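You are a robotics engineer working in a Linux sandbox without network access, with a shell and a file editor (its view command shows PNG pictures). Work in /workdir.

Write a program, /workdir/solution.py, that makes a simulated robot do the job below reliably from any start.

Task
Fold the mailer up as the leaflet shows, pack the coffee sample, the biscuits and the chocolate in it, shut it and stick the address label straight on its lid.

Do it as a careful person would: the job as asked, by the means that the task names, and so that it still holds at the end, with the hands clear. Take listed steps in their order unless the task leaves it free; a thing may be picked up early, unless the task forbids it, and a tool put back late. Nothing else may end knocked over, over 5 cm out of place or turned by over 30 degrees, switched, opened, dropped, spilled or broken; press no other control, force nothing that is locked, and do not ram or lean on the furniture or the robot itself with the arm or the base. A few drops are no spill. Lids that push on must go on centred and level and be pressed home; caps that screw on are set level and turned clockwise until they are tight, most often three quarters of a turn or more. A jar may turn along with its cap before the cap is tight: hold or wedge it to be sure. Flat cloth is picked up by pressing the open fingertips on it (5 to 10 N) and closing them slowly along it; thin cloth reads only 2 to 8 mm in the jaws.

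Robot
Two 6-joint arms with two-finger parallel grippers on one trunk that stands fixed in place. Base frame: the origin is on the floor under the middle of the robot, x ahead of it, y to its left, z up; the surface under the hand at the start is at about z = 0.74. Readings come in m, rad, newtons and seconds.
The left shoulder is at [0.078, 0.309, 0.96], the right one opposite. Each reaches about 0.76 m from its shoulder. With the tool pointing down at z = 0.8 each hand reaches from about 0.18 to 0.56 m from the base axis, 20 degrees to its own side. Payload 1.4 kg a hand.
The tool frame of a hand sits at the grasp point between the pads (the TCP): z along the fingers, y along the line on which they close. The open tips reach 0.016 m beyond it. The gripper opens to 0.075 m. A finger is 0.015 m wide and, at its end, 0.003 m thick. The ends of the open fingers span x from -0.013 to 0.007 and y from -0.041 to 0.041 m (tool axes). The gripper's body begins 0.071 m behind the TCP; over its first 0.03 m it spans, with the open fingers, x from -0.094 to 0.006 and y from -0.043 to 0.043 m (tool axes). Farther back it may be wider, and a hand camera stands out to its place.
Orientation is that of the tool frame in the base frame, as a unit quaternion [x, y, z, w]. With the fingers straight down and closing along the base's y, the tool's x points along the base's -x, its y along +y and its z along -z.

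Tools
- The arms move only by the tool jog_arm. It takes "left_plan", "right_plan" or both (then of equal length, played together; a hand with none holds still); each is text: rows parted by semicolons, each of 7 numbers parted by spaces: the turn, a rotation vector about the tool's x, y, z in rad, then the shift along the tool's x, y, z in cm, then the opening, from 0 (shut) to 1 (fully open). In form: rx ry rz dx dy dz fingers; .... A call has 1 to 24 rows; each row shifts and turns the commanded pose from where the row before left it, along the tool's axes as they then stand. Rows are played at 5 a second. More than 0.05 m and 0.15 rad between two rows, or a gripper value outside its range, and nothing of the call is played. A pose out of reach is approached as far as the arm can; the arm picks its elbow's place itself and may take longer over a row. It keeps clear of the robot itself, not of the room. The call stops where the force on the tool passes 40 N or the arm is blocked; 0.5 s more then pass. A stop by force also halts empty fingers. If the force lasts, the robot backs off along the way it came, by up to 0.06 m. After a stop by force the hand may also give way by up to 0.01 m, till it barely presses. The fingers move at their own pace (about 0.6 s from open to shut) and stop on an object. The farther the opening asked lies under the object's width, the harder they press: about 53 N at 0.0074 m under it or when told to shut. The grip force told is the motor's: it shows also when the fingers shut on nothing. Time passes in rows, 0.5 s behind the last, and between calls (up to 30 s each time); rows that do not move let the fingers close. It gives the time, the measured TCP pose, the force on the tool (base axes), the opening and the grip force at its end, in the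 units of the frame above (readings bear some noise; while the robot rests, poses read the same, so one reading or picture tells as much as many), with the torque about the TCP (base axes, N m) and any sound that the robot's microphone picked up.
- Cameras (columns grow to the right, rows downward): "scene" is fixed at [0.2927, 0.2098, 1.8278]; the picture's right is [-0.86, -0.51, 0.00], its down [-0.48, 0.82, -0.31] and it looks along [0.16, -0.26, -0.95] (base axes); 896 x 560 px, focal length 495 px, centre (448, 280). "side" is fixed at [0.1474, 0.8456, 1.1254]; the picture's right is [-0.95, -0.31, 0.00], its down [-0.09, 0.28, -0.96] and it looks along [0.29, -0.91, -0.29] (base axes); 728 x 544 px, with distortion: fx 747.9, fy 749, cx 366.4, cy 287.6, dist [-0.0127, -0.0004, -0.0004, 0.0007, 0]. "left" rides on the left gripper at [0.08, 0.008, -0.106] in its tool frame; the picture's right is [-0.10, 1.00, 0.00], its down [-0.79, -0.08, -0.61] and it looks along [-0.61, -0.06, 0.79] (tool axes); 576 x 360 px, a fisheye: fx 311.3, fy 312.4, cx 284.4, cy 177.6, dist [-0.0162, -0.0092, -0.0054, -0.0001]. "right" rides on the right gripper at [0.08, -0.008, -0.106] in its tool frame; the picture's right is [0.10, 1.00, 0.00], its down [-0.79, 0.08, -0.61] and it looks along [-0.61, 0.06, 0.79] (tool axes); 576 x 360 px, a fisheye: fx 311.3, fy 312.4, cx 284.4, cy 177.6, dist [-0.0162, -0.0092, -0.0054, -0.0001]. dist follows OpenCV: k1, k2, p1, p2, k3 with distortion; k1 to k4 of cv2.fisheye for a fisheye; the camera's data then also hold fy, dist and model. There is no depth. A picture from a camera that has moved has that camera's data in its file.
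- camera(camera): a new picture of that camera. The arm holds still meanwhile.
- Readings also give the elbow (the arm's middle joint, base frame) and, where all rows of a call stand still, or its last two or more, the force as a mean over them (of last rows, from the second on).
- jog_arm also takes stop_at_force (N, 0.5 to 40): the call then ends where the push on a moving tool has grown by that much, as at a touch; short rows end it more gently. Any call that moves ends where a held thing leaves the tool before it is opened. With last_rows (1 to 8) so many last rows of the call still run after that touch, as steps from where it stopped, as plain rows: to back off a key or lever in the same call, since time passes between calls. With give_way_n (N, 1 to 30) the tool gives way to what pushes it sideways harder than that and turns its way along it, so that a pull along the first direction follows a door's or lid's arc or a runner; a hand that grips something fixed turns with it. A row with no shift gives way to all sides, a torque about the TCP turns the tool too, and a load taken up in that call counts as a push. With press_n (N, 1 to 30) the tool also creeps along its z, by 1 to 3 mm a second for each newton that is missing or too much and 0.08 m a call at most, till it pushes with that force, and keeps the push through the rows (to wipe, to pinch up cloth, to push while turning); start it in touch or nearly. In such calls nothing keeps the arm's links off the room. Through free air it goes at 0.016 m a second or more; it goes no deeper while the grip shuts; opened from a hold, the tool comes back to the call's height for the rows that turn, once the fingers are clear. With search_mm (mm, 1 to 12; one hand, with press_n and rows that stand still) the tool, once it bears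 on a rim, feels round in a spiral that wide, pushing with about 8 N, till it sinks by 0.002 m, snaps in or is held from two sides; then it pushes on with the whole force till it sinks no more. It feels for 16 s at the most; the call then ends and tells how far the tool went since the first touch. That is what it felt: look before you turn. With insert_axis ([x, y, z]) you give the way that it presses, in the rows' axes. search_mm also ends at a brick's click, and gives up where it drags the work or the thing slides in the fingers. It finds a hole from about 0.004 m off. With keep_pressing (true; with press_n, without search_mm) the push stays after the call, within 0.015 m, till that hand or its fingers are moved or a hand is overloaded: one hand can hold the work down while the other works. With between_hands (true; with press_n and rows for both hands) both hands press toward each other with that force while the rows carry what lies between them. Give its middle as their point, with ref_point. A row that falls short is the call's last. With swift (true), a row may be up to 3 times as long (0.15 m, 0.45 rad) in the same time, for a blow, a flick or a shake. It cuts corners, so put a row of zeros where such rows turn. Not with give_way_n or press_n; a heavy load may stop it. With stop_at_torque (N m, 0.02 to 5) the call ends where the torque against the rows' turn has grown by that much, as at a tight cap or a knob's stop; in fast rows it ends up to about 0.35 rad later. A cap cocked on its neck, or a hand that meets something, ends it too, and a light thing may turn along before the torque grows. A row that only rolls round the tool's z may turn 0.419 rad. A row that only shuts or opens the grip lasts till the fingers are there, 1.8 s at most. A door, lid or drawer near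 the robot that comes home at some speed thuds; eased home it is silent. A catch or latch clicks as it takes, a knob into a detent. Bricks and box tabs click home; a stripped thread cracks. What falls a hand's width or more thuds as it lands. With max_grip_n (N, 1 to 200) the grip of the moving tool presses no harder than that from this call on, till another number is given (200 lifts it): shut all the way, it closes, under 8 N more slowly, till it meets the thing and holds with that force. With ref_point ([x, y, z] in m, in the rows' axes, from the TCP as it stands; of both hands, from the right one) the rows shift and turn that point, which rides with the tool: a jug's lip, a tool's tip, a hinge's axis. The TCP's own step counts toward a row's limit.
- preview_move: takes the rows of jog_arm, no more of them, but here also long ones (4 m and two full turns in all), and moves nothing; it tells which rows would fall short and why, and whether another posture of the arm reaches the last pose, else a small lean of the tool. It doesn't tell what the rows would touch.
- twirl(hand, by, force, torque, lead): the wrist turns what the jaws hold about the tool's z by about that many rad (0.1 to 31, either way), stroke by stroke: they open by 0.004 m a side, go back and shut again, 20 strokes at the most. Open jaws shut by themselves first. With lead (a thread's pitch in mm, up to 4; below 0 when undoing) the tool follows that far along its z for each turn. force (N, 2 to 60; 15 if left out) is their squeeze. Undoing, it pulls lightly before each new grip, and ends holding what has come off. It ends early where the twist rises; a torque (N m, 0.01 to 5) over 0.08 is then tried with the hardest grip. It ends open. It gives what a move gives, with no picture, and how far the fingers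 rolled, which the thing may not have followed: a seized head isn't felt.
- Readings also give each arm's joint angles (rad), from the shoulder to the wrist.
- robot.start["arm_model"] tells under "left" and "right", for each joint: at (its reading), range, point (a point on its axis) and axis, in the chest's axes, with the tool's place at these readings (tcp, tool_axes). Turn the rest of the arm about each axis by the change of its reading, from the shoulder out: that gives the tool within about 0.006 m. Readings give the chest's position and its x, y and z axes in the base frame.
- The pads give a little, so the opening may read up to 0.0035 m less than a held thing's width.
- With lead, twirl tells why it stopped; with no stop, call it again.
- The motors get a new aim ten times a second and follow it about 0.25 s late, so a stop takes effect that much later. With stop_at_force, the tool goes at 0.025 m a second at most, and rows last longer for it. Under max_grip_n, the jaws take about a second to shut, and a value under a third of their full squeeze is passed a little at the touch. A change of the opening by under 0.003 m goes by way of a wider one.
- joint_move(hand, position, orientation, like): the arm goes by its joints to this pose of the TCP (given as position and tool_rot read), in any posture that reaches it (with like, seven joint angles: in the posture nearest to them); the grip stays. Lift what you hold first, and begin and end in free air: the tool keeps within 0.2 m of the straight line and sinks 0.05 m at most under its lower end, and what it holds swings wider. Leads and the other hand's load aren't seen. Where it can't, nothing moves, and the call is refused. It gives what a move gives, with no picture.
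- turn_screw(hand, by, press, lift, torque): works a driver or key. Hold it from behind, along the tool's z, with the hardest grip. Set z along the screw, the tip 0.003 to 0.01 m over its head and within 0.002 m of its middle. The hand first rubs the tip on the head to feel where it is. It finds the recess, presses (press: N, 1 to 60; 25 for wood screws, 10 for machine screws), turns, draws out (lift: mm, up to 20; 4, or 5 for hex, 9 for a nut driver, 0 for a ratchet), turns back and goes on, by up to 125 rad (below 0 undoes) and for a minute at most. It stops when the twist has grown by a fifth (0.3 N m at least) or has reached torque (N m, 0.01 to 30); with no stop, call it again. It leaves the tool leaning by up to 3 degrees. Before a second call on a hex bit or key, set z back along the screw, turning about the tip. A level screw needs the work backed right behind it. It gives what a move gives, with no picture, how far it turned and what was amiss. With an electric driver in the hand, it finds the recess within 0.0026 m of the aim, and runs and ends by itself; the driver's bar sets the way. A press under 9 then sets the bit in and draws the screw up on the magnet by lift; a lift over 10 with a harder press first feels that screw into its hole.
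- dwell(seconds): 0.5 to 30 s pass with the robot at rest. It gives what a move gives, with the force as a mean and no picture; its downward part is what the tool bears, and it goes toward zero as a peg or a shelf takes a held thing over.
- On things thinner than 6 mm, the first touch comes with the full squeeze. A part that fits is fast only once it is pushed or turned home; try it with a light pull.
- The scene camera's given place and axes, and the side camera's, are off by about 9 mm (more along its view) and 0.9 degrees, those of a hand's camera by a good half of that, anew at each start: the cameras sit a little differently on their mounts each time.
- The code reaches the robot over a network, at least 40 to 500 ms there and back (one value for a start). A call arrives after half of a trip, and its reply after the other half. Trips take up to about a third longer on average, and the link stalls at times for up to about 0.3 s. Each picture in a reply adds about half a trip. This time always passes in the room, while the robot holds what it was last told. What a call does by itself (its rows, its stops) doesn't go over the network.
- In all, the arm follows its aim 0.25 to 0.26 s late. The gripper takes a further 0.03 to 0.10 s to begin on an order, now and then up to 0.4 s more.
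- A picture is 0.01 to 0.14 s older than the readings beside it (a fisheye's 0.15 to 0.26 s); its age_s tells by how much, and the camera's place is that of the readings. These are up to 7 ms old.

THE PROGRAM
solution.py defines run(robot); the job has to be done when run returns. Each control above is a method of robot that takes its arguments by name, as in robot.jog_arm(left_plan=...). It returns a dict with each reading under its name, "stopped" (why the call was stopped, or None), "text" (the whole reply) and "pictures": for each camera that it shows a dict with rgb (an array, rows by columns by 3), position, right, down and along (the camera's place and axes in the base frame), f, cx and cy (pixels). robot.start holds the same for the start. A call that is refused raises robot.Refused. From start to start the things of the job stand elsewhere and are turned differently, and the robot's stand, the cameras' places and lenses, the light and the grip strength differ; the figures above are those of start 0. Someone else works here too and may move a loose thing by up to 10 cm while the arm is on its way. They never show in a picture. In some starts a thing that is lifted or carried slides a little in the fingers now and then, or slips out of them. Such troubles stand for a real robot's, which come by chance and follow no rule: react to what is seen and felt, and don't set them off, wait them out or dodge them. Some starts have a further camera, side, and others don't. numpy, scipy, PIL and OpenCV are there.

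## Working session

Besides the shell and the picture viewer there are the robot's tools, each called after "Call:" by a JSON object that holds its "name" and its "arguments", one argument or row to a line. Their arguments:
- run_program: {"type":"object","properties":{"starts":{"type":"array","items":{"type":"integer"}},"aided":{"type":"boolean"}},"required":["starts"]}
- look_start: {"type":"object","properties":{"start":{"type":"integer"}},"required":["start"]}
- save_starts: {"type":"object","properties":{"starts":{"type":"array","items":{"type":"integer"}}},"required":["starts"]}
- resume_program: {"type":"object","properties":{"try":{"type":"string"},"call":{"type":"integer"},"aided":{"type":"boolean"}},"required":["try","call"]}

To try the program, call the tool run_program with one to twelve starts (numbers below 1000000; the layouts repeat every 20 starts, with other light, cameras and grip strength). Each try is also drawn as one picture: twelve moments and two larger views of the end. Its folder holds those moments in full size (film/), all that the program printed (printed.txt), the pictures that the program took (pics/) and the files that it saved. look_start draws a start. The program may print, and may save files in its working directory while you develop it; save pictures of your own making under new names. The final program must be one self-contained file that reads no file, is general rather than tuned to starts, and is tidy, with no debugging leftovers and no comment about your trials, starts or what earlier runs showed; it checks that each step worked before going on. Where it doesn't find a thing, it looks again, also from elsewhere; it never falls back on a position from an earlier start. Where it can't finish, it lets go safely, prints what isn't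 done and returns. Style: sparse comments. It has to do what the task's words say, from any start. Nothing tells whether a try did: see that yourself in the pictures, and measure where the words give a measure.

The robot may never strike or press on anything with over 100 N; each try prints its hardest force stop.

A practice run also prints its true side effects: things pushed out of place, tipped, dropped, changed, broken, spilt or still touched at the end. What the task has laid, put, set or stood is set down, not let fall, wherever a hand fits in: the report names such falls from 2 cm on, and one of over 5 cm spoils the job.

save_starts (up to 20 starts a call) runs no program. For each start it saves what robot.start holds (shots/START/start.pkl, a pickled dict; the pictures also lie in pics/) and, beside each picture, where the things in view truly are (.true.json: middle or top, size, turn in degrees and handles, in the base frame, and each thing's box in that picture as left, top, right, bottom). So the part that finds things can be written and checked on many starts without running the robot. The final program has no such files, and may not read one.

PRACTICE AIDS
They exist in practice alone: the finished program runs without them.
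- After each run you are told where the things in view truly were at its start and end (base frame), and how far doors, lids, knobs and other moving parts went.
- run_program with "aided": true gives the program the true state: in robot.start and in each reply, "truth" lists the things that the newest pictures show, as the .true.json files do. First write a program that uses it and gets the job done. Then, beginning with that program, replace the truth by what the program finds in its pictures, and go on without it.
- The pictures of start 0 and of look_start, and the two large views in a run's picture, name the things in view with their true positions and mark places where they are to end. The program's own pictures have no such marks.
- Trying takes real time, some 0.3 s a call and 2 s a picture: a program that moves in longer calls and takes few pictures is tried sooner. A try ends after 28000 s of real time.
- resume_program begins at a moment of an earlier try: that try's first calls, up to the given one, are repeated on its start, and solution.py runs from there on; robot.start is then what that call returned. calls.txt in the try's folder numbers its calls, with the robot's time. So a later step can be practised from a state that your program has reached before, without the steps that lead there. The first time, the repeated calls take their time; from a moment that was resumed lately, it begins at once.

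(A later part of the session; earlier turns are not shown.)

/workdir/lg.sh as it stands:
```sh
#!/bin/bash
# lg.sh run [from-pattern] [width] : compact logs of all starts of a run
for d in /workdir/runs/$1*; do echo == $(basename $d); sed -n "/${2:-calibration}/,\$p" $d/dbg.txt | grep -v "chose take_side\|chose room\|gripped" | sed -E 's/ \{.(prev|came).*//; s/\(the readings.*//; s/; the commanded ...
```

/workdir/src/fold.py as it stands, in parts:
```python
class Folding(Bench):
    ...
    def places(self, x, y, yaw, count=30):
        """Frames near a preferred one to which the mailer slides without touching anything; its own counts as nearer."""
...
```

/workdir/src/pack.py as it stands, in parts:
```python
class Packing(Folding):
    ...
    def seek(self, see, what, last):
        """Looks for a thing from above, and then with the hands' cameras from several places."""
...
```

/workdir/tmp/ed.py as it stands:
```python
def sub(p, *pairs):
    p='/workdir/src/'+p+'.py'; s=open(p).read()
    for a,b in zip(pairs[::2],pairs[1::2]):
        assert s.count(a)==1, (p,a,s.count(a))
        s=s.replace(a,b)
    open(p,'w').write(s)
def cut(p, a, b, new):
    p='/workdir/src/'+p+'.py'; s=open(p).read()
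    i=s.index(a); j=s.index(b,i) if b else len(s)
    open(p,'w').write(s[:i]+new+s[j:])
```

```bash
cd /workdir; for s in 45 42 58 49; do echo == $s; grep -v "^ *calib\|^obs" runs/086_start$s/dbg.txt | tail -16 | cut -c1-220; done; for s in 43 46 47 51 56 59 40 50; do echo == $s; grep "pinched\|pitch" runs/086_start$s/dbg.txt | cut -c1-200; done
```

```text
== 45
[43] calibration [6, 6] 0.58
[44] CHECKPOINT cal t=62 real=269 pics=14 {'prev': 42, 'jog_': 125, 'came': 93} cpu 7
[45] CRASH TypeError("'NoneType' object is not subscriptable") ['choose:1339', 'at:2550', 'way:2546', '<lambda>:2546']
[45] END real=272 pics=15
== 42
[44] CHECKPOINT cal t=55 real=279 pics=14 {'prev': 46, 'jog_': 135, 'came': 89} cpu 7
[45]  chose at 1 16 lack 1.2
[45]  chose <lambda> 1 right 38 0 -90 lack 1.2
[55]    probe label seen [-1.3 -0.9  0. ] yaw 0.19 tilt 0 [0.814, 0.816]
[64]    pitch 32.00
[79]    label r tip [-26.   -1.6  11.4] miss [ 0.5 -1.6  0. ] w 21.8 f [-1.  4.  1.]
[81]    probe label raised [-1.3 -0.9  1. ] yaw 0.19 tilt 0 [0.815, 0.818]
[82]    pinched r tip [-24.9  -2.4  12.9] miss [ 1.6 -2.4  1.5] w 0.1 f [-1.  4.  1.]
[84]    probe label pinched [ 1.  -0.8  8. ] yaw 0.19 tilt 0 [0.815, 0.83]
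[88]    probe label peeled [13.4  2.2 56. ] yaw 0.19 tilt 37 [0.845, 0.896]
[104]      solid 0.61 1.00
[104]    held label far [ 3.2  4.  -1.6] turn -0.41 true {'name': 'address label', 'centre': [0.393, -0.021, 0.842], 'size': [0.06, 0.085, 0.0], 'yaw': -73.0, 'tilt': 41, 'foot_top_z': [0.815, 0.87]} -116.00
[113]      solid 0.62 1.00
[113]    held label far [-1.   1.7 -1.6] turn -0.04 true {'name': 'address label', 'centre': [0.389, -0.024, 0.843], 'size': [0.06, 0.085, 0.0], 'yaw': -73.0, 'tilt': 42, 'foot_top_z': [0.815, 0.87]} -116.00
[114]    probe label over lid [ 9.6  1.3 30.5] yaw 0.34 tilt 42 [0.815, 0.87]
[114] END real=459 pics=26
== 58
[44] CHECKPOINT cal t=54 real=148 pics=14 {'prev': 20, 'jog_': 72, 'came': 49} cpu 6
[45]  chose at 0 0 lack 0.0
[45]  chose <lambda> 0 right 38 0 90 lack 0.0
[53]    probe label seen [ 3.6 -1.9  0. ] yaw 0.43 tilt 0 [0.814, 0.816]
[60]    pitch 25.00
[70]    label r tip [-27.   -0.2   9.1] miss [-0.5 -0.2  0.1] w 21.9 f [ 1. -2. -4.]
[72]    probe label raised [ 3.6 -1.9  2. ] yaw 0.43 tilt 0 [0.815, 0.819]
[73]    pinched r tip [-28.1  -0.1   7.8] miss [-1.6 -0.1 -1.2] w 0.3 f [ 0. -1.  0.]
[75]    probe label pinched [ 4.9 -2.5  6. ] yaw -0.57 tilt 0 [0.815, 0.828]
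[79]    probe label peeled [24.8 -2.6 66. ] yaw -0.57 tilt 30 [0.86, 0.901]
[93]      solid 0.65 1.00
[93]    held label far [-5.3  3.6 -1.9] turn 0.13 true {'name': 'address label', 'centre': [0.388, -0.034, 0.842], 'size': [0.06, 0.085, 0.0], 'yaw': -90.0, 'tilt': 41, 'foot_top_z': [0.814, 0.869]} -111.00
[102]      solid 0.64 1.00
[102]    held label far [-0.9  0.1 -2.1] turn 0.11 true {'name': 'address label', 'centre': [0.392, -0.037, 0.841], 'size': [0.06, 0.085, 0.0], 'yaw': -90.0, 'tilt': 42, 'foot_top_z': [0.813, 0.869]} -111.00
[103]    probe label over lid [11.3 -0.1 28.4] yaw 0.21 tilt 42 [0.813, 0.869]
[103] END real=274 pics=25
== 49
[43] calibration [6, 6] 1.32
[44] CHECKPOINT cal t=50 real=163 pics=14 {'prev': 18, 'jog_': 89, 'came': 49} cpu 6
[45]  chose at 0 0 lack 0.0
[45]  chose <lambda> 0 right 38 0 90 lack 0.0
[54]    probe label seen [ 0. -3.  0.] yaw -0.53 tilt 0 [0.814, 0.816]
[59]    pitch 25.00
[69]    label r tip [-26.6   0.5   9.2] miss [-0.1  0.5  0.2] w 22.1 f [-2. -2. -3.]
[71]    probe label raised [ 0. -3.  3.] yaw -0.53 tilt 0 [0.815, 0.82]
[72]    pinched r tip [-26.4   0.7   8.9] miss [ 0.1  0.7 -0.1] w 0.0 f [-2.  1.  0.]
[74]    probe label pinched [ 2.2 -2.6  8. ] yaw -0.53 tilt 3 [0.816, 0.83]
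[78]    probe label peeled [20.3 -2.  64. ] yaw -0.53 tilt 31 [0.858, 0.9]
[89]      solid 0.67 1.00
[89]    held label far [-0.6  2.6 -1.4] turn 0.20 true {'name': 'address label', 'centre': [0.387, -0.03, 0.841], 'size': [0.06, 0.085, 0.0], 'yaw': -90.0, 'tilt': 41, 'foot_top_z': [0.813, 0.869]} -63.00
[90]    probe label over lid [12.2 -0.9 28.4] yaw -0.82 tilt 41 [0.813, 0.869]
[90] END real=270 pics=24
== 43
[57]    pitch 12.00
[73]    pinched r tip [-28.5   3.9   3.3] miss [-2.   3.9 -1.9] w 0.1 f [-0. -1. -1.]
[75]    probe label pinched [-2.4  0.2  4. ] yaw -0.35 tilt 1 [0.815, 0.824]
== 46
[57]    pitch 28.95
[76]    pinched r tip [-27.7   1.    8.7] miss [-1.2  1.  -2.7] w 0.1 f [ 0. -1. -0.]
[78]    probe label pinched [-0.7 -8.8  8. ] yaw 0.60 tilt 1 [0.815, 0.831]
== 47
[61]    pitch 22.71
[76]    pinched r tip [-27.3  -0.7   8.2] miss [-0.8 -0.7 -0.8] w 0.3 f [-0.  3.  2.]
[78]    probe label pinched [-2.2 -4.7  7. ] yaw 0.70 tilt 0 [0.815, 0.828]
== 51
[63]    pitch 18.00
[73]    pinched r tip [-26.6   0.4   6.9] miss [-0.1  0.4 -0. ] w 0.4 f [-1.  2.  1.]
[75]    probe label pinched [-3.1 -3.3  5. ] yaw 0.41 tilt 0 [0.815, 0.824]
== 56
[60]    pitch 32.00
[74]    pinched r tip [-27.6  -0.7   9.6] miss [-1.1 -0.7 -1.8] w 0.0 f [-1. -0.  1.]
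[76]    probe label pinched [ 2.6 -1.2  8. ] yaw -0.72 tilt 0 [0.815, 0.831]
== 59
[67]    pitch 18.00
[84]    pinched r tip [-28.8   0.    3.3] miss [-2.3  0.  -3.6] w 0.2 f [ 1. -1.  2.]
[86]    probe label pinched [ 2.2 -0.8  5. ] yaw 0.19 tilt 0 [0.815, 0.825]
== 40
[65]    pitch 32.00
[77]    pinched r tip [-28.3   0.8   9.9] miss [-1.8  0.8 -1.5] w 0.2 f [-0. -1.  1.]
[79]    probe label pinched [-6.  -7.2  8. ] yaw -1.65 tilt 0 [0.815, 0.831]
== 50
[68]    pitch 25.00
[84]    pinched r tip [-26.   -0.9   7.6] miss [ 0.5 -0.9 -1.4] w 0.2 f [-2.  1.  1.]
[86]    probe label pinched [ 2.1 -7.2  6. ] yaw -0.78 tilt 0 [0.815, 0.828]
```

```bash
cd /workdir && cat src/pack.py
```

```text
class Packing(Folding):
    def pack(self, place):
        self.bring(place)
        while len(self.stowed) < len(PACKS):
            for name in PACKS:
                if name not in self.stowed:
                    self.seek_pack(name)
            left = [name for name in PACKS if name not in self.stowed]
            near = sorted(left, key=lambda name: self.pack_range(name, "left"))
            name, hand, drawn = self.choose(Packing.stow, [(n, "left", False) for n in left] + [(near[0], "left", True)] + [(n, "right", False) for n in left])
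            self.until(lambda: name in self.stowed, lambda: self.stow_again(name), f"the {name} is not packed", tries=5)

    def return_board(self):
        def drag():
            self.drag_board(self.rig.arms[HANDS[int(self.board[1, 3] < 0)]], -self.board_shift)

        with contextlib.suppress(Failed):
            self.until(lambda: np.linalg.norm(self.board_shift) < 0.02, drag, "the board is not back")

    def pack_range(self, name, hand):
        return np.linalg.norm((self.packs[name][:3, 3] - self.rig.arms[hand].chain.point[0])[:2])

    def seek_pack(self, name):
        if self.rig.robot:
            self.seek(lambda view: self.see_pack(view, name), f"the {name}", self.packs.pop(name, None))

    def seek(self, see, what, last):
        """Looks for a thing from above, and then with the hands' cameras from several places."""
        if see(self.rig.look()):
            return
        self.clear()
        if see(self.rig.look()):
            return
        for arm in sorted(self.rig.arms.values(), key=lambda a: 0 if last is None else -a.side * last[1, 3]):
            for x, y, toward, lean in ((0.27, 0.4, 10, 0), (0.38, 0.3, 0, 25), (0.32, 0.1, -30, 10), (0.3, 0.5, 30, 10)):
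                self.go(arm, Step(pose((x, arm.side * y, 0.99), tool(arm.side * toward, lean)), width=OPEN), settle=False)
                if see(self.rig.look(arm)) or see(self.rig.look()):
                    return
            self.park(arm)
        raise Failed(f"{what} is not to be seen")

    def stow_again(self, name):
        self.seek_pack(name)
        if self.lies_well(name):
            self.stowed.append(name)
        else:
            self.perform(Packing.stow, [(name, hand, drawn) for drawn in (False, True) for hand in HANDS])

    def lies_well(self, name):
        """Whether a pack lies in the mailer, clear of where the lid's flaps will come."""
        return (np.abs(apply(inv(self.frame) @ self.packs[name], corners(PACKS[name]))[:, :2]) < (0.051, 0.069)).all()

    def approach_pack(self, arm, name, choices, **options):
        def look():
            before = self.packs[name]
            if self.rig.robot and not any(self.see_pack(self.rig.look(eye), name, centre=before[:2, 3], span=(0.13, 0.13)) for eye in (arm, None)):
                raise Failed(f"the {name} is not to be seen")
            return min(distance(before @ pose(0 * UP, rz(a)), self.packs[name]) for a in (0, 180))

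        return self.approach(arm, choices, look, **options)

    def drag_board(self, arm, shift):
        """Slides the board with both fingertips pressed on it, and notes how far it has been taken from its place."""
        def find():
            if self.rig.robot:
                self.park(arm)
                self.see_board(self.rig.look())
            return self.board

        def touches(along, lean):
            at, drag = apply(before, (along, 0, BOARD[2] / 2)), 3 * unit(shift)
            turn = tool(heading(at - arm.chain.point[0]), lean)
            path = (0, 0.035, 0, 0), (0, 0.004, 0, 0), (0, 0, 3, 0), (0, 0, 9, 0), (0, 0, 9, 1), (1, 0, 9, 1), (1, 0, 3, 0), (1, 0.035, 0, 0)
            return [self.touch_at(np.eye(4), at + s * shift + z * UP, turn, tip=(0.0065, 0, 0.016), width=0.06, without=("board", *PACKS)[:1 + 3 * s],
                                  push=self.frame[:3, :3].T @ (pull * drag - force * UP)) for s, z, force, pull in path]

        before = find()
        steps = self.plan(arm, (touches(along, lean) for along in (0, -0.04, 0.04, -0.08, 0.08) for lean in (15, 30, 42)), supple=1)
        self.go(arm, steps[0], ahead=steps)
        self.rig.move({arm: steps[1:]}, speed=0.04)
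        self.put_board(pose(shift) @ before)
        shift = find()[:3, 3] - before[:3, 3]
        self.board_shift = self.board_shift + shift
        self.packs.update({name: pose(shift) @ T for name, T in self.packs.items() if name not in self.stowed})
        note("   board dragged", shift * 1e3) if self.rig.robot else None

    def draw_pack(self, arm, name):
        """Draws a pack that lies too far off nearer, with both fingertips hooked behind it or else pressed on it."""
        for _ in range(2):
            excess = self.pack_range(name, arm.name) - 0.6
            if excess > 0.015 and self.packs[name][2, 3] > TABLE + BOARD[2] / 2 + PACKS[name][2] / 2:
                self.drag_board(arm, excess * unit((arm.chain.point[0] - self.packs[name][:3, 3]) * (1, 1, 0)))
                self.seek_pack(name)
        size, way = PACKS[name], max(self.pack_range(name, arm.name) - 0.46, 0.02)

        def frame():
            T = self.packs[name]
            return T @ pose(size[2] / 2 * UP, rz(90 * np.sign(T[:3, 1] @ (T[:3, 3] - arm.chain.point[0]))))

        def touches(lean, depth):
            x, press = (size[1] / 2 + depth * np.tan(np.radians(lean)), 0) if depth else (0.012 - size[1] / 2, 5)
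            path = [(-size[1] / 2, 0.035, 0), (x + 0.6 * depth, 0.02, 0), (x + 0.6 * depth, -depth, 0),
                    (x, -depth, press), (x - way, -depth, press), (x - way + 0.008, 0.02, 0)]
            return [self.touch_at(frame(), (x, 0, z), tool(0, lean), tip=(0.0065, 0, 0.016), width=0.05, push=-force * UP, without=(name,))
                    for x, z, force in path]

        ways = (25, 0.009), (35, 0.009), (45, 0.009), (53, 0.007), (55, 0.005), (45, 0), (53, 0)
        steps = self.approach_pack(arm, name, lambda: itertools.starmap(touches, ways))
        self.rig.move({arm: steps[:2]}, speed=0.05, settle=True)
        self.rig.move({arm: steps[2:]}, speed=0.06)
        self.packs[name] = pose(-way * frame()[:3, 0]) @ self.packs[name]

    def stow(self, name, hand, drawn):
        """Takes a pack across its width and lays it on the others in the middle of the mailer."""
        rig, arm, size = self.rig, self.rig.arms[hand], PACKS[name]
        if drawn:
            self.draw_pack(arm, name)

        def touches(frame, web, lean, heights, width, give):
            low = 0.0035 + 0.007 * np.sin(np.radians(lean)) - size[2] / 2
            return [self.touch_at(frame, (low + z) * UP, tool(web, lean), width=width, give=give, without=(name, "floor")) for z in heights]

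        def bed():
            return self.frame @ pose((self.bed_height(name) + size[2] / 2 - self.frame[2, 3]) * UP, rz(90))

        def taking(lean):
            return (touches(self.packs[name], web, lean, (0.035, 0), min(size[1] + 0.022, OPEN), (6, 0, 0)) for web in (0, 180))

        def laying(lean):
            return (touches(bed(), web, lean, (TABLE + 0.11 - bed()[2, 3], 0.008, 0), size[1] + 0.012, (4, 0, 4)) for web in (180, 0))

        def room(job, lean):
            job.plan(arm, taking(lean), supple=1, limit=0.003), job.plan(arm, laying(lean), supple=1, limit=0.005)

        lean, = self.choose(room, ((0,), (15,), (30,)))
        down, = self.approach_pack(arm, name, lambda: taking(lean), supple=1, limit=0.006)
        rig.move({arm: down}, speed=0.06, settle=True)
        rig.grip(arm, size[1] - 0.007, size[1] + 0.003, 20)
        taken, source = arm.goal, self.packs.pop(name)
        ends = [(x * (size[0] / 2 - 0.01), y * (size[1] / 2 - 0.01), 0) for x in (-1, 0, 1) for y in (-1, 1)]
        with arm.carrying(np.c_[apply(inv(taken) @ source, ends), [0.012] * 6]):
            try:
                rig.move({arm: pose(0.035 * UP) @ taken}, speed=0.08)
                self.observe(hands=[opposite(hand)])
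                above, *_ = self.plan(arm, laying(lean), supple=1)
                self.go(arm, above.pose)
                self.observe(hands=[hand])
                above, near, down = self.plan(arm, laying(lean), supple=1)
                if rig.robot and arm.width < size[1] - 0.01:
                    raise Failed(f"the {name} slipped out")
                self.go(arm, above.pose)
            except Failed:
                if rig.robot and arm.width > size[1] - 0.01:
                    self.go(arm, pose(0.035 * UP) @ taken)
                    rig.move({arm: taken}, speed=0.05, settle=True)
                    self.packs[name] = source
                raise
        rig.move({arm: near.pose}, speed=0.07, settle=True)
        rig.move({arm: Step(down.pose, -2 * UP)}, speed=0.015)
        st(arm, self.frame, "laid")
        rig.set_width(arm, down.width)
        rig.move({arm: above}, speed=0.1)
        self.packs[name] = bed()
        if rig.robot is None:
            self.stowed.append(name)
```

```bash
cd /workdir && cat src/see.py src/track.py
```

```text
def on_table(x, y, yaw, height=HALF):
    return pose((x, y, TABLE + height), rz(yaw))


def heading(d):
    return np.degrees(np.arctan2(d[1], d[0]))


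def rectangle(a, b):
    return np.array([(-a, -b), (a, -b), (a, b), (-a, b)]) / 2


def corners(size):
    return np.array([(*p, z * size[2] / 2) for z in (-1, 1) for p in rectangle(*size[:2])])


def sample(image, px):
    shape = px.shape[:-1]
    px = px.astype(np.float32).reshape(shape[0], -1, 2)
    out = cv2.remap(image, px[..., 0], px[..., 1], cv2.INTER_LINEAR, borderMode=cv2.BORDER_CONSTANT, borderValue=np.nan)
    return out.reshape(shape)


def grid(lo, hi, step, z):
    a, b = np.meshgrid(np.arange(lo[0], hi[0], step), np.arange(lo[1], hi[1], step), indexing="ij")
    return np.stack([a, b, 0 * a + z], -1)


def ramp(x, zero, one):
    return np.clip((x - zero) / (one - zero), -1, 1)


class View(Camera):
    """A picture with its colours taken relative to the table top's, and the robot blanked out."""

    def prepare(self, balls, covers=()):
        f = cv2.GaussianBlur(self.rgb.astype(np.float32), (0, 0), 0.7) + 4
        hidden = np.zeros(f.shape[:2], np.uint8)
        local = apply(inv(self.T), balls[:, :3])
        for p, r in zip(local, balls[:, 3]):
            far = np.linalg.norm(p)
            if p[2] > 0.3 * far and far > 1.5 * r:
                ring = p + r * np.array([rot(p, a) for a in range(0, 360, 45)]) @ unit(np.cross(p, (1, 0, 0)))
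                cv2.fillConvexPoly(hidden, cv2.convexHull(self.pixels(ring).round().astype(np.int32)), 1)
        f[cv2.dilate(hidden, np.ones((7, 7), np.uint8)) > 0] = np.nan
        maps = np.log([f[..., 0] / f[..., 1], f[..., 1] / f[..., 2], f.mean(2)])
        spots = grid((0.2, -0.6), (0.75, 0.5), 0.01, TABLE)
        table = np.array([sample(m, self.project(spots)).ravel() for m in maps])
        bare = np.isfinite(table[2])
        for cover in covers:
            bare &= block_gaps([cover], spots).ravel() > 0.015
        table = table[:, bare]
        wood = np.median(table[:, table[2] >= np.percentile(table[2], 30)], 1) if table.size else np.nanmedian(maps, (1, 2))
        self.red, self.yellow, self.light = maps - wood[:, None, None]
        dark = cv2.morphologyEx((self.light < -0.95).astype(np.uint8), cv2.MORPH_OPEN, np.ones((4, 4), np.uint8))
        self.brown = np.where(cv2.dilate(dark, np.ones((7, 7), np.uint8)) > 0, np.nan, self.red + self.yellow).astype(np.float32)

    def evidence(self, name):
        """From -1 to 1: how much each pixel looks like the named thing."""
        red, yellow, light = self.red, self.yellow, self.light
        if name == "card":
            return ramp(self.brown, 0.13, 0.21)
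        if name == "coffee sample":
            return ramp(red - yellow, 0.22, 0.45)
        if name == "biscuits":
            return ramp(np.maximum(red + 0.25, yellow + 0.19), 0, -0.13)
        if name == "chocolate":
            return np.minimum(ramp(yellow - 2.3 * np.abs(red), 0.06, 0.25), ramp(yellow, 0.2, 0.4))
        if name == "board":
            return np.where(np.abs(red) + np.abs(yellow) > 0.55, 0, ramp(red + yellow, -0.12, -0.2)) + 0 * red
        return np.minimum(ramp(red + yellow, -0.07, -0.15), ramp(light, *((-0.1, 0.1) if name == "label" else (-0.6, -0.4))))

    def match(self, image, faces, z, centre, span, yaws, step, rim=4):
        """The place and score of the best match of a shape, given as convex sets of points about the height z."""
        size = int(max(np.linalg.norm(face, axis=1).max() for face in faces) * 1.6 / step) + rim
        lo, hi = vec(*centre) - span - size * step, vec(*centre) + span + size * step
        top = np.nan_to_num(sample(image.astype(np.float32), self.project(grid(lo, hi, step, z))))
        eye, best = self.T[:3, 3] - vec(*centre, z), (None, -np.inf)
        for yaw in yaws:
            mask = np.zeros((2 * size + 1,) * 2, np.uint8)
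            for face in faces:
                p = face @ rz(yaw).T
                flat = eye[:2] + (p - eye)[:, :2] * eye[2] / np.maximum(eye[2] - p[:, 2:], 0.01)
                cv2.fillConvexPoly(mask, cv2.convexHull(np.round(flat[:, ::-1] / step + size).astype(np.int32)), 1)
            template = (2.0 * mask - cv2.dilate(mask, np.ones((2 * rim + 1,) * 2, np.uint8))).astype(np.float32)
            score = cv2.matchTemplate(top, template, cv2.TM_CCORR) / np.abs(template).sum()
            i, j = np.unravel_index(score.argmax(), score.shape)
            if score[i, j] > best[1]:
                best = pose((*(lo + step * vec(i + size, j + size)), z), rz(yaw)), score[i, j]
        return best


def find_steps(image, px, n, reach, signed=True, cap=0.3):
    """Where, within reach along n, the image falls most clearly; and by how much (nan where it is hidden)."""
    s = np.arange(-reach - 4, reach + 4.1, 0.5)
    profile = sample(image, px[:, None] + s[None, :, None] * n[:, None])
    total, bad = np.nan_to_num(profile).cumsum(1), np.isnan(profile).cumsum(1)
    fall = (2 * total[:, 7:-8] - total[:, :-15] - total[:, 14:-1]) / 7
    fall = np.where(bad[:, 14:-1] > bad[:, :-15], -1, np.where(np.reshape(signed, (-1, 1)), fall, np.abs(fall)))
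    at, rows = s[7:-8] + 0.25, np.arange(len(px))
    best = np.argmax(np.minimum(fall, cap) * (1 - 0.3 * (at / (reach + 1)) ** 2), 1)
    near = np.clip(best[:, None] + np.arange(-3, 4), 0, len(at) - 1)
    peak = np.maximum(fall[rows[:, None], near] - 0.7 * fall[rows, best][:, None], 0) + 1e-9
    shift = (peak * at[near]).sum(1) / peak.sum(1)
    return px + shift[:, None] * n, np.where(fall[:, len(at) // 2] == -1, np.nan, fall[rows, best])


def fit_edges(match, x, sigma, reaches):
    """Fits x so that predicted edges lie on seen ones; match(x, reach) gives the misses as a function of x.

    Returns x, its information matrix, and how many edge points agree of how many are in view."""
    prior, x, sigma = np.array(x, float), np.array(x, float), np.array(sigma, float)
    for reach in reaches:
        misses, seen = match(x, reach)
        r = misses(x)
        J = np.array([(misses(x + d) - r) * 100 for d in np.diag(sigma) / 100]).T
        z = np.zeros(len(x))
        for scale in np.geomspace(reach, max(0.6, reach / 6), 6):
            w = 0.3 / (1 + ((r + J @ z) / scale) ** 2) ** 2 / max(1, reach / 6) ** 2
            H = (J * w[:, None]).T @ J
            z = -np.linalg.solve(H + np.eye(len(x)), J.T @ (w * r) + (x - prior) / sigma)
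        x = x + z * sigma
    return x, H / np.outer(sigma, sigma), int((np.abs(misses(x)) < 1.5).sum()), seen


def fit_solid(view, image, frame, size, reaches, sigma, within):
    """The frame of a flat cuboid whose outline the image shows, and the share of the outline that agrees."""
    free = np.flatnonzero(sigma)

    def placed(x):
        return frame @ twist(np.eye(6)[free].T @ x)

    def match(x, reach):
        T, ends = placed(x), apply(within, corners(size))
        local = apply(inv(view.T) @ T, ends)
        flat = local @ Rot.align_vectors([UP], [local.mean(0)])[0].as_matrix().T
        ends = ends[cv2.convexHull((1000 * flat[:, :2] / flat[:, 2:]).astype(np.float32), returnPoints=False)[:, 0]]
        lines = [np.linspace(a, b, int(np.linalg.norm(b - a) / 0.003))[1:-1] for a, b in zip(ends, np.roll(ends, -1, 0))]
        points = np.concatenate([line[:-1] for line in lines])
        px = view.project(apply(T, points))
        t = view.project(apply(T, np.concatenate([line[1:] for line in lines]))) - px
        n = np.c_[t[:, 1], -t[:, 0]] / np.linalg.norm(t, axis=1, keepdims=True)
        target, strength = find_steps(image.astype(np.float32), px, n, reach, cap=1.2)
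        good = np.nan_to_num(strength) > 0.35
        return lambda x: dot(view.project(apply(placed(x), points)) - target, n)[good], np.isfinite(strength).sum()

    x, _, agree, seen = fit_edges(match, np.zeros(len(free)), np.array(sigma)[free], reaches)
    return placed(x), agree / max(seen, 40)


def spread(view, point, length):
    """A round kernel whose radius is a length at a point."""
    r = int(length * view.f[0] / np.linalg.norm(view.T[:3, 3] - point)) + 1
    return cv2.getStructuringElement(cv2.MORPH_ELLIPSE, (2 * r + 1,) * 2)


def find_solid(view, image, size, z, centre, span, yaws, sigma=(0.01, 0.01, 0, 0, 0, 0.15), within=np.eye(4)):
    """The frame of a cuboid with its middle at the height z, or None."""
    kernel = spread(view, (*centre, z), 0.004)
    filled = cv2.morphologyEx(np.nan_to_num(image), cv2.MORPH_CLOSE, kernel)
    frame, score = view.match(filled, [apply(within, corners(size))], z, centre, vec(*span), yaws, 0.004, rim=2)
    if score < 0.35:
        return None
    frame, share = fit_solid(view, image, frame, size, np.maximum(len(kernel) * vec(1, 0.7, 0.4, 0.25), 2).round(), sigma, within)
    note("     solid", float(score), share) if VERBOSE or within[0, 0] < 1 else None
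    return frame if share + score > 1.1 else None


def find_pack(view, name, bottom, centre=(0.5, 0.0), span=(0.33, 0.62)):
    colour, z = view.evidence(name), bottom + PACKS[name][2] / 2
    near = cv2.dilate((colour > 0.5).astype(np.uint8), spread(view, (*centre, z), 0.03))
    filled = np.zeros_like(near)
    for contour in cv2.findContours((colour > 0.5).astype(np.uint8), cv2.RETR_EXTERNAL, cv2.CHAIN_APPROX_SIMPLE)[0]:
        cv2.fillConvexPoly(filled, cv2.convexHull(contour), 1)
    within = cv2.erode(filled, np.ones((5, 5) if view.hand else (3, 3), np.uint8))
    patch = np.where(within, *((1, -1) if view.hand else (view.evidence("pale"), view.evidence("label"))))
    image = np.where(near, np.maximum(colour, patch), colour)
    frame = find_solid(view, image, PACKS[name], z, centre, span, range(0, 180, 6), (0.01, 0.01, 0.002 * bool(view.hand), 0, 0, 0.15))
    if frame is not None:
        frame[2, 3] = np.clip(frame[2, 3], z - 0.002, z + 0.002)
    return frame


def find_label(view, centre=(0.5, 0.0), span=(0.22, 0.68)):
    """The label on its dark feeder, with its x from the free end to the far one."""
    z = TABLE + FEEDER[2]
    near = cv2.dilate((view.light < -0.7).astype(np.uint8), spread(view, (*centre, z), 0.035))
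    frame = find_solid(view, np.where(near, view.evidence("label"), -1), LABEL, z, centre, span, range(-75, 76, 5))
    if frame is not None:
        around = [(0.055 + 0.02 * k, 0.01 * j, 0) for k in range(2) for j in range(-4, 5)]
        around += [(0.01 * k, s * 0.043, 0) for k in range(5) for s in (-1, 1)]
        if np.mean(sample(view.light, view.project(apply(frame, around))) < -0.6) > 0.6:
            return frame


def find_leaflet(view):
    """The frame of the leaning sheet, found by its print and then by its pale edge."""
    frame = pose((0.65, 0, TABLE))
    kernel = spread(view, frame[:3, 3], 0.03)
    light, tint = np.nan_to_num(view.light), np.nan_to_num(view.red + view.yellow)
    ground = cv2.morphologyEx(light, cv2.MORPH_CLOSE, kernel)
    pale = -cv2.morphologyEx(cv2.medianBlur(tint, 5), cv2.MORPH_OPEN, kernel)
    ink = (ground - light > 0.3) & (pale > 0.08) & (np.abs(view.red - 0.7 * view.yellow) < 0.2)
    inked = cv2.morphologyEx(ink.astype(np.uint8), cv2.MORPH_CLOSE, kernel)
    image = (2.0 * inked - 1 + ramp(pale, 0.08, 0.14)) / 2
    for span in ((0.2, 0.45), (0.05, 0.05)):
        frame, score = view.match(image, [apply(LEANING, corners(LEAFLET))], TABLE, frame[:2, 3], vec(*span), range(-45, 46, 3), 0.005, rim=5)
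    frame, share = fit_solid(view, 8 * pale, frame, LEAFLET, (16, 10, 6, 4), (0.03, 0.03, 0, 0, 0, 0.15), LEANING)
    note("     leaflet", float(score), share) if VERBOSE else None
    return frame if score + share > 0.6 else None


def find_clutter(view):
    """Outlines of large coloured things on the table."""
    lo, step = vec(0.2, -0.8), 0.005
    top = sample(np.abs(view.red - 0.7 * view.yellow), view.project(grid(lo, (0.85, 0.8), step, TABLE + 0.02)))
    mask = cv2.morphologyEx((top > 0.3).astype(np.uint8), cv2.MORPH_OPEN, np.ones((9, 9), np.uint8))
    ways = np.array([rz(a)[:2, 0] for a in range(0, 360, 45)])
    for contour in cv2.findContours(mask, cv2.RETR_EXTERNAL, cv2.CHAIN_APPROX_SIMPLE)[0]:
        if cv2.contourArea(contour) * step ** 2 > 0.009:
            reach = (ways @ (lo + step * contour[:, 0, ::-1]).T).max(1) + 0.005
            yield np.array([np.linalg.solve(ways[[k - 1, k]], reach[[k - 1, k]]) for k in range(8)])


def find_mailer(view, angles, near, span, turn):
    """The mailer's frame by a search for its outline, or None."""
    faces = [apply(T, np.c_[pts, 0 * pts[:, 0]]) for T, (_, _, _, pts) in zip(fold(angles), PANELS.values())]
    yaws = heading(near[:3, 0]) + np.arange(-turn, turn + 1, 3)
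    frame, score = view.match(view.evidence("card"), faces, TABLE + HALF, near[:2, 3], vec(*span), yaws, 0.005)
    return frame if score > 0.2 else None


def card_edges(view, T, placed, reach):
    """The rim points that a camera at T sees as edges, where the picture shows them, and how clearly."""
    M, P = placed[RIM_PANEL, :3, :3], rim_points(placed)
    along, out = np.einsum("nij,nj->ni", M, np.cross(UP, RIM_OUT)), np.einsum("nij,nj->ni", M, RIM_OUT)
    px, ahead, outside, above = view.project(P + 0.001 * np.array([0 * P, along, out, M[:, :, 2]]), T)
    n = (ahead - px)[:, ::-1] * (1, -1) / (np.linalg.norm(ahead - px, axis=1, keepdims=True) + 1e-9)
    n *= np.sign(dot(outside - px, n) + 1e-12)[:, None]
    local = RIM + HALF * np.sign(dot(above - px, n))[:, None] * UP
    px = view.project(rim_points(placed, RIM_PANEL, local), T)
    k = np.flatnonzero((px > 3).all(1) & (px < vec(*view.light.shape[::-1]) - 4).all(1) & (apply(inv(T), P)[:, 2] > 0.01))
    if len(k):
        k = k[np.isfinite(sample(view.light, px[k]))]
    if not len(k):
        return k, local[k], n[k], px[k], np.zeros(0), np.zeros(0)
    beyond = px[k] + vec(1.5, 4, min(reach, 12))[:, None, None] * n[k]
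    depth, first = (a.reshape(3, -1) for a in cast(placed, T[:3, 3], view.rays(beyond.reshape(-1, 2)) @ T[:3, :3].T))
    free = (first < 0).all(0)
    behind = depth - np.linalg.norm(P[k] - T[:3, 3], axis=1)
    inner = (first[0] == first[1]) & (first[0] >= 0) & (behind[:2] > 0.008).all(0) & (dot(M[k, :, 2], placed[first[0], :3, 2]) ** 2 < 0.8)
    target, strength = find_steps(view.brown, px[k], n[k], reach)
    shade, contrast = find_steps(view.light, px[k], n[k], reach, signed=False)
    target, strength = np.where(free[:, None], target, shade), np.where(free, strength / 0.08, contrast / 0.12)
    use = (free | inner) & np.isfinite(strength)
    k = k[use]
    return k, local[k], n[k], target[use], strength[use], dot(target[use] - px[k], n[k])


def fit_card(views, state, x, sigma, reaches):
    """Fits x, where state(x) gives the cameras' poses in the mailer's frame and the crease angles."""
    def match(x, reach):
        cams, angles = state(x)
        found = [card_edges(view, T, fold(angles), reach) for view, T in zip(views, cams)]

        def misses(x):
            cams, angles = state(x)
            placed, r = fold(angles), []
            for view, T, (k, local, n, target, strength, _) in zip(views, cams, found):
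                r.append(dot(view.project(rim_points(placed, RIM_PANEL[k], local), T) - target, n)[strength > 1])
            return np.concatenate(r)

        return misses, sum(len(f[0]) for f in found)

    return fit_edges(match, x, sigma, reaches)


def agreement(views, frame, angles):
    """Grows with each predicted edge point that the pictures show, and falls with each that they do not."""
    total, placed = 0, fold(angles)
    for view in views:
        reach = 5 if view.hand else 2
        _, _, _, _, strength, miss = card_edges(view, inv(frame) @ view.T, placed, reach)
        total += (np.clip(strength - 0.3, 0, 1) * (1 - 0.5 * (miss / reach) ** 2) - 0.55).sum()
    return total


def card_above(view, frame):
    """The share of card in what a picture shows just above the outline of the shut mailer."""
    masks = []
    for height in (0.083, 0.11):
        ends = apply(frame, corners((0.135, 0.2, height)) + vec(0.003, 0, height / 2))
        masks.append(cv2.fillConvexPoly(np.zeros(view.light.shape, np.uint8), cv2.convexHull(view.project(ends).round().astype(np.int32)), 1))
    band = view.evidence("card")[(masks[1] > masks[0]) & np.isfinite(view.light)]
    note("   card above", float(np.mean(band > 0.5)), len(band))
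    return np.mean(band > 0.5) if len(band) > 200 else 1.0


def shapes(part, angles):
    """The states that a part of the mailer may be found in."""
    if part in SIDES:
        rolls = [(0, 0, 0), (15, 0, 0), (30, 10, 0), (42, 30, 2), (50, 44, 2), (60, 44, 2), (50, 44, 30), (51, 45, 62), (51, 32, 64), (66, 45, 72)]
        inner = angles[f"{part} inner"]
        return [dict(zip(side_parts(part), roll)) for roll in rolls + [ROLLED] * int(inner > 55) if roll[2] > inner - 45]
    if part == "shut":
        return [shut_at(back) for back in (83, 86, 89)]
    return [{part: a} for a in range(-56 * ("front ear" in part), 49 if part == "floor" else 113, 8)]


def track(views, frame, angles, parts, habit):
    """The mailer's frame and crease angles after the given parts may have moved; corrects the views' poses too."""
    def refine(frame, angles, names, reaches):
        hands = [view for view in views if view.hand]

        def state(x):
            T = frame @ pose((*x[:2], 0), rz(x[2]))
            cams = {view: view.T @ twist(x[3 + 6 * k:]) for k, view in enumerate(hands)}
            bent = {**angles, **dict(zip(names, x[3 + 6 * len(hands):]))}
            return [inv(T) @ cams.get(view, view.T) for view in views], bent, T

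        sigma = [0.006, 0.006, 2] + ([0.0015] * 3 + [0.007] * 3) * len(hands) + [8] * len(names)
        x = np.r_[np.zeros(3 + 6 * len(hands)), [angles[name] for name in names]]
        x, _, agree, seen = fit_card(views, lambda x: state(x)[:2], x, sigma, reaches)
        return *state(x)[::-1], agree, seen

    found = [find_mailer(views[0], angles, frame, span, turn) for span, turn in [((0.13, 0.13), 39)] + [((0.25, 0.4), 90)] * bool(habit)]
    tries = [refine(start, angles, [], (12, 7, 4)) for start in (frame, *(T for T in found if T is not None and distance(T, frame) > 0.008))]
    frame, _, cams, _, _ = max(tries, key=lambda t: t[3])
    told = [view.T for view in views]
    for view, T in zip(views, cams):
        view.T = frame @ T
    for part in parts:
        angles = {**angles, **max([{}] + shapes(part, angles), key=lambda s: agreement(views, frame, {**angles, **s}) - habit * bool(s))}
    for view, T in zip(views, told):
        view.T = T
    frame, angles, cams, agree, seen = refine(frame, angles, [name for part in parts for name in shapes(part, angles)[0]], (8, 5, 3))
    for view, T in zip(views, cams):
        view.T = frame @ T
    return frame, angles, agree, seen
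```

```bash
cd /workdir && python3 - <<'E'
import sys; sys.path.insert(0,'/workdir/tmp')
from ed import sub, cut
sub('label', '''            if self.rig.robot:
                self.seek(self.see_label, "the label", self.label)
''','',
'''    def stick_label(self, place):''','''    def label_places(self):
        if self.pinched is None:
            self.seek(self.see_label, "the label", self.label)
        return zip(itertools.chain(*zip(*(self.places(0.375, -0.035, yaw, 6) for yaw in (0, 16, 32, -16)))))

    def stick_label(self, place):''',
'''lambda: zip(itertools.chain(*zip(*(self.places(0.375, -0.035, yaw, 6) for yaw in (0, 16, 32, -16))))))''','self.label_places)')
E
cat src/devh.py; ./lg.sh 085_start48 fold_front 210 | head -50
```

```text
import pickle, glob, os, sys, time, traceback
np.set_printoptions(suppress=True, linewidth=220, precision=1)
_dbg = open("dbg.txt", "w"); _t0 = time.time()
VERBOSE = bool(os.environ.get("V")); FAKE = False; TRACE = os.environ.get("V") == "2"
def note(*a):
    print(f"[{Link.n}]", *[("%.2f" % x if isinstance(x, float) else x) for x in a], file=_dbg, flush=True)
def show(option):
    return " ".join("(%.3f %.3f %.0f)" % (*o[:2, 3], heading(o[:3, 0])) if isinstance(o, np.ndarray) else str(o) for o in option)
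class Link:
    until = 2700; n = 0; truth = {}; last = None; pics = 0; real = {}
    def __init__(s, robot): s.r = robot; s.start = robot.start; s.Refused = robot.Refused
    def __getattr__(s, name):
        if name.startswith("__"): raise AttributeError(name)
        def call(**kw):
            t0 = time.time(); r = getattr(s.r, name)(**kw); Link.n += 1; Link.real[name] = Link.real.get(name, 0) + time.time() - t0
            if name == "preview_move":
                if "every row is in reach" not in r["text"]: note("PREVIEW", r["text"][:200].replace("\n", " | "))
                return r
            if name == "camera":
                Link.pics += 1; Link.truth.update({x["name"]: x for x in r.get("truth") or []}); return r
            Link.last = r; Link.truth = {}
            if r["time_s"] > Link.until: raise TimeoutError("stage too long")
            big = {h[0]: np.round(r[h + "_force"]) for h in HANDS if np.linalg.norm(r.get(h + "_force", 0)) > 30}
            if big: note("   force", big, sys._getframe(3).f_code.co_name)
            if r.get("stopped"): note("STOPPED", r["stopped"][:200])
            for l in r["text"].split("\n"):
                if l.split(":")[0] not in KNOWN and not l.startswith(("left", "right", "chest", "stopped")): note("TEXT", l[:160])
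            return r
        return call
KNOWN = {"time_s", "", "stops so far"}
def st(arm, F, label=""):
    if sys._getframe(1).f_locals["self"].rig.robot and not FAKE:
        note("  ", label, arm.name[0], "tip", (apply(inv(F), arm.tip) * 1e3).round(1), "miss", (inv(F)[:3, :3] @ (arm.tip - apply(arm.goal, TIP)) * 1e3).round(1), "w %.1f" % (arm.width * 1e3), "f", arm.force.round())
def probe(job, label, *keys, eyes=(None, "left", "right")):
    if job.rig.robot and not FAKE:
        Link.label = Link.truth.get("address label"); Link.truth = {}
        for e in eyes: job.rig.call("camera", camera=e or "scene")
        if label.startswith("label"):
            t = Link.truth.get("address label") or Link.label
            return t and note("   probe", label, apply(inv(job.label) @ job.off, t["centre"]) * 1e3, "yaw", wrap(t["yaw"] + 90 + heading(job.off[:3, 0]) - heading(job.label[:3, 0])), "tilt", t["tilt"], t["foot_top_z"])
        A = {PART[n[7:]]: t["now"] for n, t in Link.truth.items() if "now" in t}; F = true_frame()
        note("   probe", label, "" if F is None else (inv(job.frame) @ job.off @ F)[:2, 3] * 1e3, *[f"{short(k)}={A[k]:.0f}" for k in keys if k in A])
def trace(t, tilt, lack, names):
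    if TRACE: note("     key", t.at * 1e3, "tilt", tilt, {n: round(float(l) * 1e3, 1) for n, l in zip(names, lack) if l > 0.0005})
PART = {"front wall": "front", "back wall": "back", "lid": "lid", "tuck flap": "tuck"}
for _s in SIDES: PART.update({f"{_s} outer wall": f"{_s} outer", f"{_s} wall top": f"{_s} top", f"{_s} inner wall": f"{_s} inner", f"{_s} lid wing": f"{_s} wing", f"{_s} front ear": f"{_s} front ear", f"{_s} back ear": f"{_s} back ear"})
def short(k): return "".join(w[0].upper() if w in SIDES else w[0] if w in ("front", "back") and " " in k else w[:5] for w in k.split())
def true_frame():
    m = Link.truth.get("mailer"); return m and on_table(*m["centre"][:2], m["yaw"] + 90)
def keep(job, name):
    if FAKE or job.rig.robot is None: return
    Link.until = 2700
    twin = copy.deepcopy(job, {id(job.rig.robot): None, id(job.views): []}); twin.planned = None
    pickle.dump((Link.n, twin), open(f"ck_{name}.pkl", "wb"), protocol=4); note("CHECKPOINT", name, "t=%.0f real=%.0f pics=%d" % (Link.last["time_s"], time.time() - _t0, Link.pics), {k[:4]: int(v) for k, v in Link.real.items()}, "cpu", int(time.process_time()))
def resume(robot, run, name):
    Link.n, job = pickle.load(open(f"/workdir/runs/{run}/ck_{name}.pkl", "rb")); job.rig.robot = robot; Link.until = robot.start["time_s"] + 330
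    for k, v in dict(locked=set(), pinched=None, labelled=False, retry=0, shut=False, board=None, board_shift=np.zeros(3)).items(): job.__dict__.setdefault(k, v)
    for a in job.rig.arms.values() if not FAKE else ():
        old = a.read; a.take(robot.start)
        if gap(old, a.read)[0] > 0.004:
            note("REPLAY OFFSET", a.name, (a.read[:3, 3] - old[:3, 3]) * 1e3)
            a.sent, a.aim = a.read @ inv(old) @ a.sent, a.read @ inv(old) @ a.aim
    return job
USE_TRUTH, SAVE = False, True
_track = Bench.track
def dev_track(self, guess, parts, habit):
    if FAKE: return self.frame @ pose(np.r_[np.random.normal(0, 0.0006, 2), 0], rz(np.random.normal(0, 0.3))), {k: np.float64(a + (k in parts) * np.random.normal(0, 1)) for k, a in guess.items()}, 100, 100
    A = {PART[n[7:]]: t["now"] for n, t in Link.truth.items() if "now" in t}
    F = true_frame(); F = None if F is None else self.off @ F
    if SAVE:
        V = [dict({k: x for k, x in v.__dict__.items() if k not in ("rgb", "red", "yellow", "light", "brown")}, png=cv2.imencode(".png", v.rgb)[1]) for v in self.views]
        pickle.dump((V, self.frame, guess, parts, F, A, Link.truth, self.off), open("obs_%04d.pkl" % Link.n, "wb"))
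    t0 = time.time(); frame, angles, agree, seen = _track(self, guess, parts, habit)
    names = [n for p in parts for n in shapes(p, guess)[0]]
    err = "" if F is None else "err %s %.1f" % ((frame[:2, 3] - F[:2, 3]) * 1e3, wrap(heading(frame[:3, 0]) - heading(F[:3, 0])))
    off = [k for k in A if k not in names and abs(A[k] - angles[k]) > 5]
    note(" see", show([frame]), err, f"{agree}/{seen}", *[f"{short(k)}={angles[k]:.0f}" + (f"/{A[k]:.0f}" if k in A else "") for k in names + off if not habit or k in A and abs(A[k] - angles[k]) > 5], "WIDE" * bool(habit), *(["tilt", Link.truth["mailer"]["tilt"]] if F is not None and Link.truth["mailer"]["tilt"] else []))
    if USE_TRUTH and F is not None:
        if distance(frame, F) > 0.004: frame = F
        return frame, {**angles, **A}, 100, 100
    return frame, angles, agree, seen
Bench.track = dev_track
_prepare = View.prepare
def dev_prepare(self, balls, covers=()): self.balls, self.covers = balls, covers; _prepare(self, balls, covers)
View.prepare = dev_prepare
def staged(cls, name):
    f = getattr(cls, name)
    def g(self, *a):
        r = f(self, *a)
        if self.rig.robot and sys._getframe(1).f_code.co_name in ("perform", "finish", "main", "fill"): keep(self, name + "".join("_" + x for x in a if isinstance(x, str)))
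        return r
    g.__name__ = name; setattr(cls, name, g)
for _c, _n in ((Folding, "fold_back_ear"), (Folding, "fold_back"), (Folding, "fold_front"), (Folding, "fold_side"), (Packing, "pack"), (Closing, "bend_tuck"), (Closing, "close"), (Job, "stick_label")): staged(_c, _n)
def begin(robot):
    rig = Rig(robot); job = Job(rig, calibrate(rig)); rig.look()
    F = true_frame(); job.off = np.eye(4) if F is None else job.frame @ inv(F)
    keep(job, "cal"); return job
def run(robot):
    import types
    mod = types.ModuleType("sol"); sys.modules["sol"] = mod
    for k, v in list(globals().items()):
        if isinstance(v, type) and v.__module__ == __name__: v.__module__ = "sol"; setattr(mod, k, v)
    try: main(Link(robot))
    except Exception: note("CRASH", repr(sys.exc_info()[1]), [f"{f.name}:{f.lineno}" for f in traceback.extract_tb(sys.exc_info()[2]) if f.name not in ("g", "perform")][2:]); print("CRASH")
    note("END real=%.0f pics=%d" % (time.time() - _t0, Link.pics))
== 085_start48
[334] chose fold_front 0 (0.375 -0.035 0) right lack 1.3
[345] see (0.346 -0.030 -1) err [1.3 -0.7] -0.3 416/482 Lbear=97/91 Rbear=97/91
[370] see (0.373 -0.036 -0) err [1.3 -0.7] -0.4 685/805 floor=-0 back=41/40 Rbear=97/91
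[380] see (0.373 -0.037 -0) err [1.2 -1.] -0.3 482/541 Rbear=97/91
[396] see (0.372 -0.040 -1) err [-10.8 0.4] -1.1 450/684 floor=36 Rbear=97/91 tilt 35
[432] see (0.377 -0.041 -1) err [0.7 -0.7] -0.2 723/914 front=38/37 floor=-0 back=38/38 Rfear=-1/0 Lfear=-0/0 Rbear=97/91
[452] see (0.377 -0.041 -1) err [1.2 -0.7] -0.2 429/518 Rbear=97/91
[458] force {'r': array([-7., -4., 32.])} move
[458] over r tip [-27.5 -54.3 17.2] miss [-20. -4.3 5.8] w 0.1 f [-7. -4. 32.]
[459] force {'r': array([-6., -4., 31.])} fold_over
[464] see (0.377 -0.042 -1) err [1. -0.9] -0.1 480/586 front=94/93 floor=-0 back=38/38 Rfear=-41/-43 Lfear=102/-43 Rbear=97/91
[491] see (0.376 -0.042 -1) err [-0. -1.3] 0.1 521/627 Lfear=102/-43 Rbear=97/91
[520] see (0.376 -0.041 -1) err [0. -0.6] -0.1 630/782 Rfear=87/86 front=89/88 Lfear=102/-43
[531] see (0.377 -0.041 -1) err [1.2 -0.7] -0.1 1049/1253 floor=-2 back=38
[531] CHECKPOINT fold_front_right t=488 real=1029 pics=87
[532] chose fold_side 0 (0.377 -0.041 -1) left lack 4.7
[555] see (0.377 -0.039 -1) err [1.5 -1.9] 0.2 486/604 back=88/87 Louter=1 Ltop=-0 Linner=0 tilt 1
[603] see (0.385 -0.039 -4) err [1.1 -0.4] 0.1 365/540 back=88/88 Louter=44 Ltop=45/38 Linner=5/12
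[603] plan approach roll_side left lack 4.7 left front ear choice 1
[614] STOPPED stopped in row 4 (left hand): the held thing left the tool
[619] seat 0 l tip [3.7 95.8 18.] miss [-3.4 4.6 6.7] w 8.6 f [-6. 3. 25.]
[627] TEXT heard: click, click
[627] seat 2 l tip [3.6 96.4 11.3] miss [-3.6 5.2 -0.1] w 9.5 f [-4. 0. 26.]
[637] see (0.377 -0.033 -7) err [-10. 0.5] -0.5 384/556 Louter=89 Ltop=81 Linner=99/95 Rbear=97/86
[647] see (0.388 -0.035 -6) err [0.9 -0.8] -0.3 763/849 back=87 front=84 lid=-1 Rbear=97/86 Lfear=90/-62
[647] CHECKPOINT fold_side_left t=602 real=1269 pics=102
[648] chose fold_side 1 (0.390 -0.035 0) right lack 0.8
[658] see (0.388 -0.035 -6) err [0.8 -1.1] -0.1 340/394 Lfear=90/-62
[678] see (0.389 -0.036 -0) err [1.4 -1.4] -0.4 457/520 back=87/87 Router=-0 Rtop=0 Rinner=0 Lfear=90/-64 Rbear=97/86
[706] see (0.389 -0.035 0) err [-0.7 -2.7] 0.4 406/510 back=86/87 Router=49 Rtop=41/45 Rinner=2/2 Lfear=90/-70
[719] TEXT heard: click, click
[719] seat 2 r tip [13.4 -88.9 15.3] miss [-0.9 2.3 3.7] w 9.4 f [1. 0. 20.]
[729] see (0.391 -0.034 1) err [-0.3 -1.2] -0.4 289/411 Router=83 Rtop=81 Rinner=99/96 Lfear=90/-70
[739] see (0.394 -0.035 0) err [1.9 -0.8] -0.7 601/740 back=86 front=88 lid=-2 Router=83/90
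[739] CHECKPOINT fold_side_right t=685 real=1445 pics=117
[740] chose pack 2 (0.345 -0.035 9) lack 1.4
[752] see (0.394 -0.034 0) err [2.5 -0.5] -0.9 243/337 Lfear=90/-67
[775] see (0.346 -0.034 9) err [3.6 0.8] -0.4 360/449 back=87/86 Lfear=90/-67
[778] chose stow 0 coffee sample left False lack 1.0
[779] chose stow 0 coffee sample left False lack 1.0
[817] see (0.345 -0.035 9) err [2.5 -0.1] -0.2 420/523 Lfear=90/-67
[831] see (0.344 -0.035 8) err [1.1 0.2] -1.1 135/151 Router=83/90
[850] laid l tip [-0.7 -3. 9.7] miss [-0.7 -3. 4.7] w 54.5 f [2. -2. 7.]
[863] see (0.341 -0.039 8) err [3.2 0.1] -0.5 495/620 Router=83/90
[865] chose stow 0 biscuits left False lack 0.1
[866] chose stow 0 biscuits left False lack 0.1
[893] see (0.341 -0.039 9) err [3.2 0.1] -0.5 444/564
[906] see (0.341 -0.038 8) err [3.2 0.4] -0.8 122/147 Router=83/90
[924] laid l tip [-1.7 -0. 23.8] miss [-1.7 -0. 1.8] w 51.2 f [-1. 1. 8.]
```

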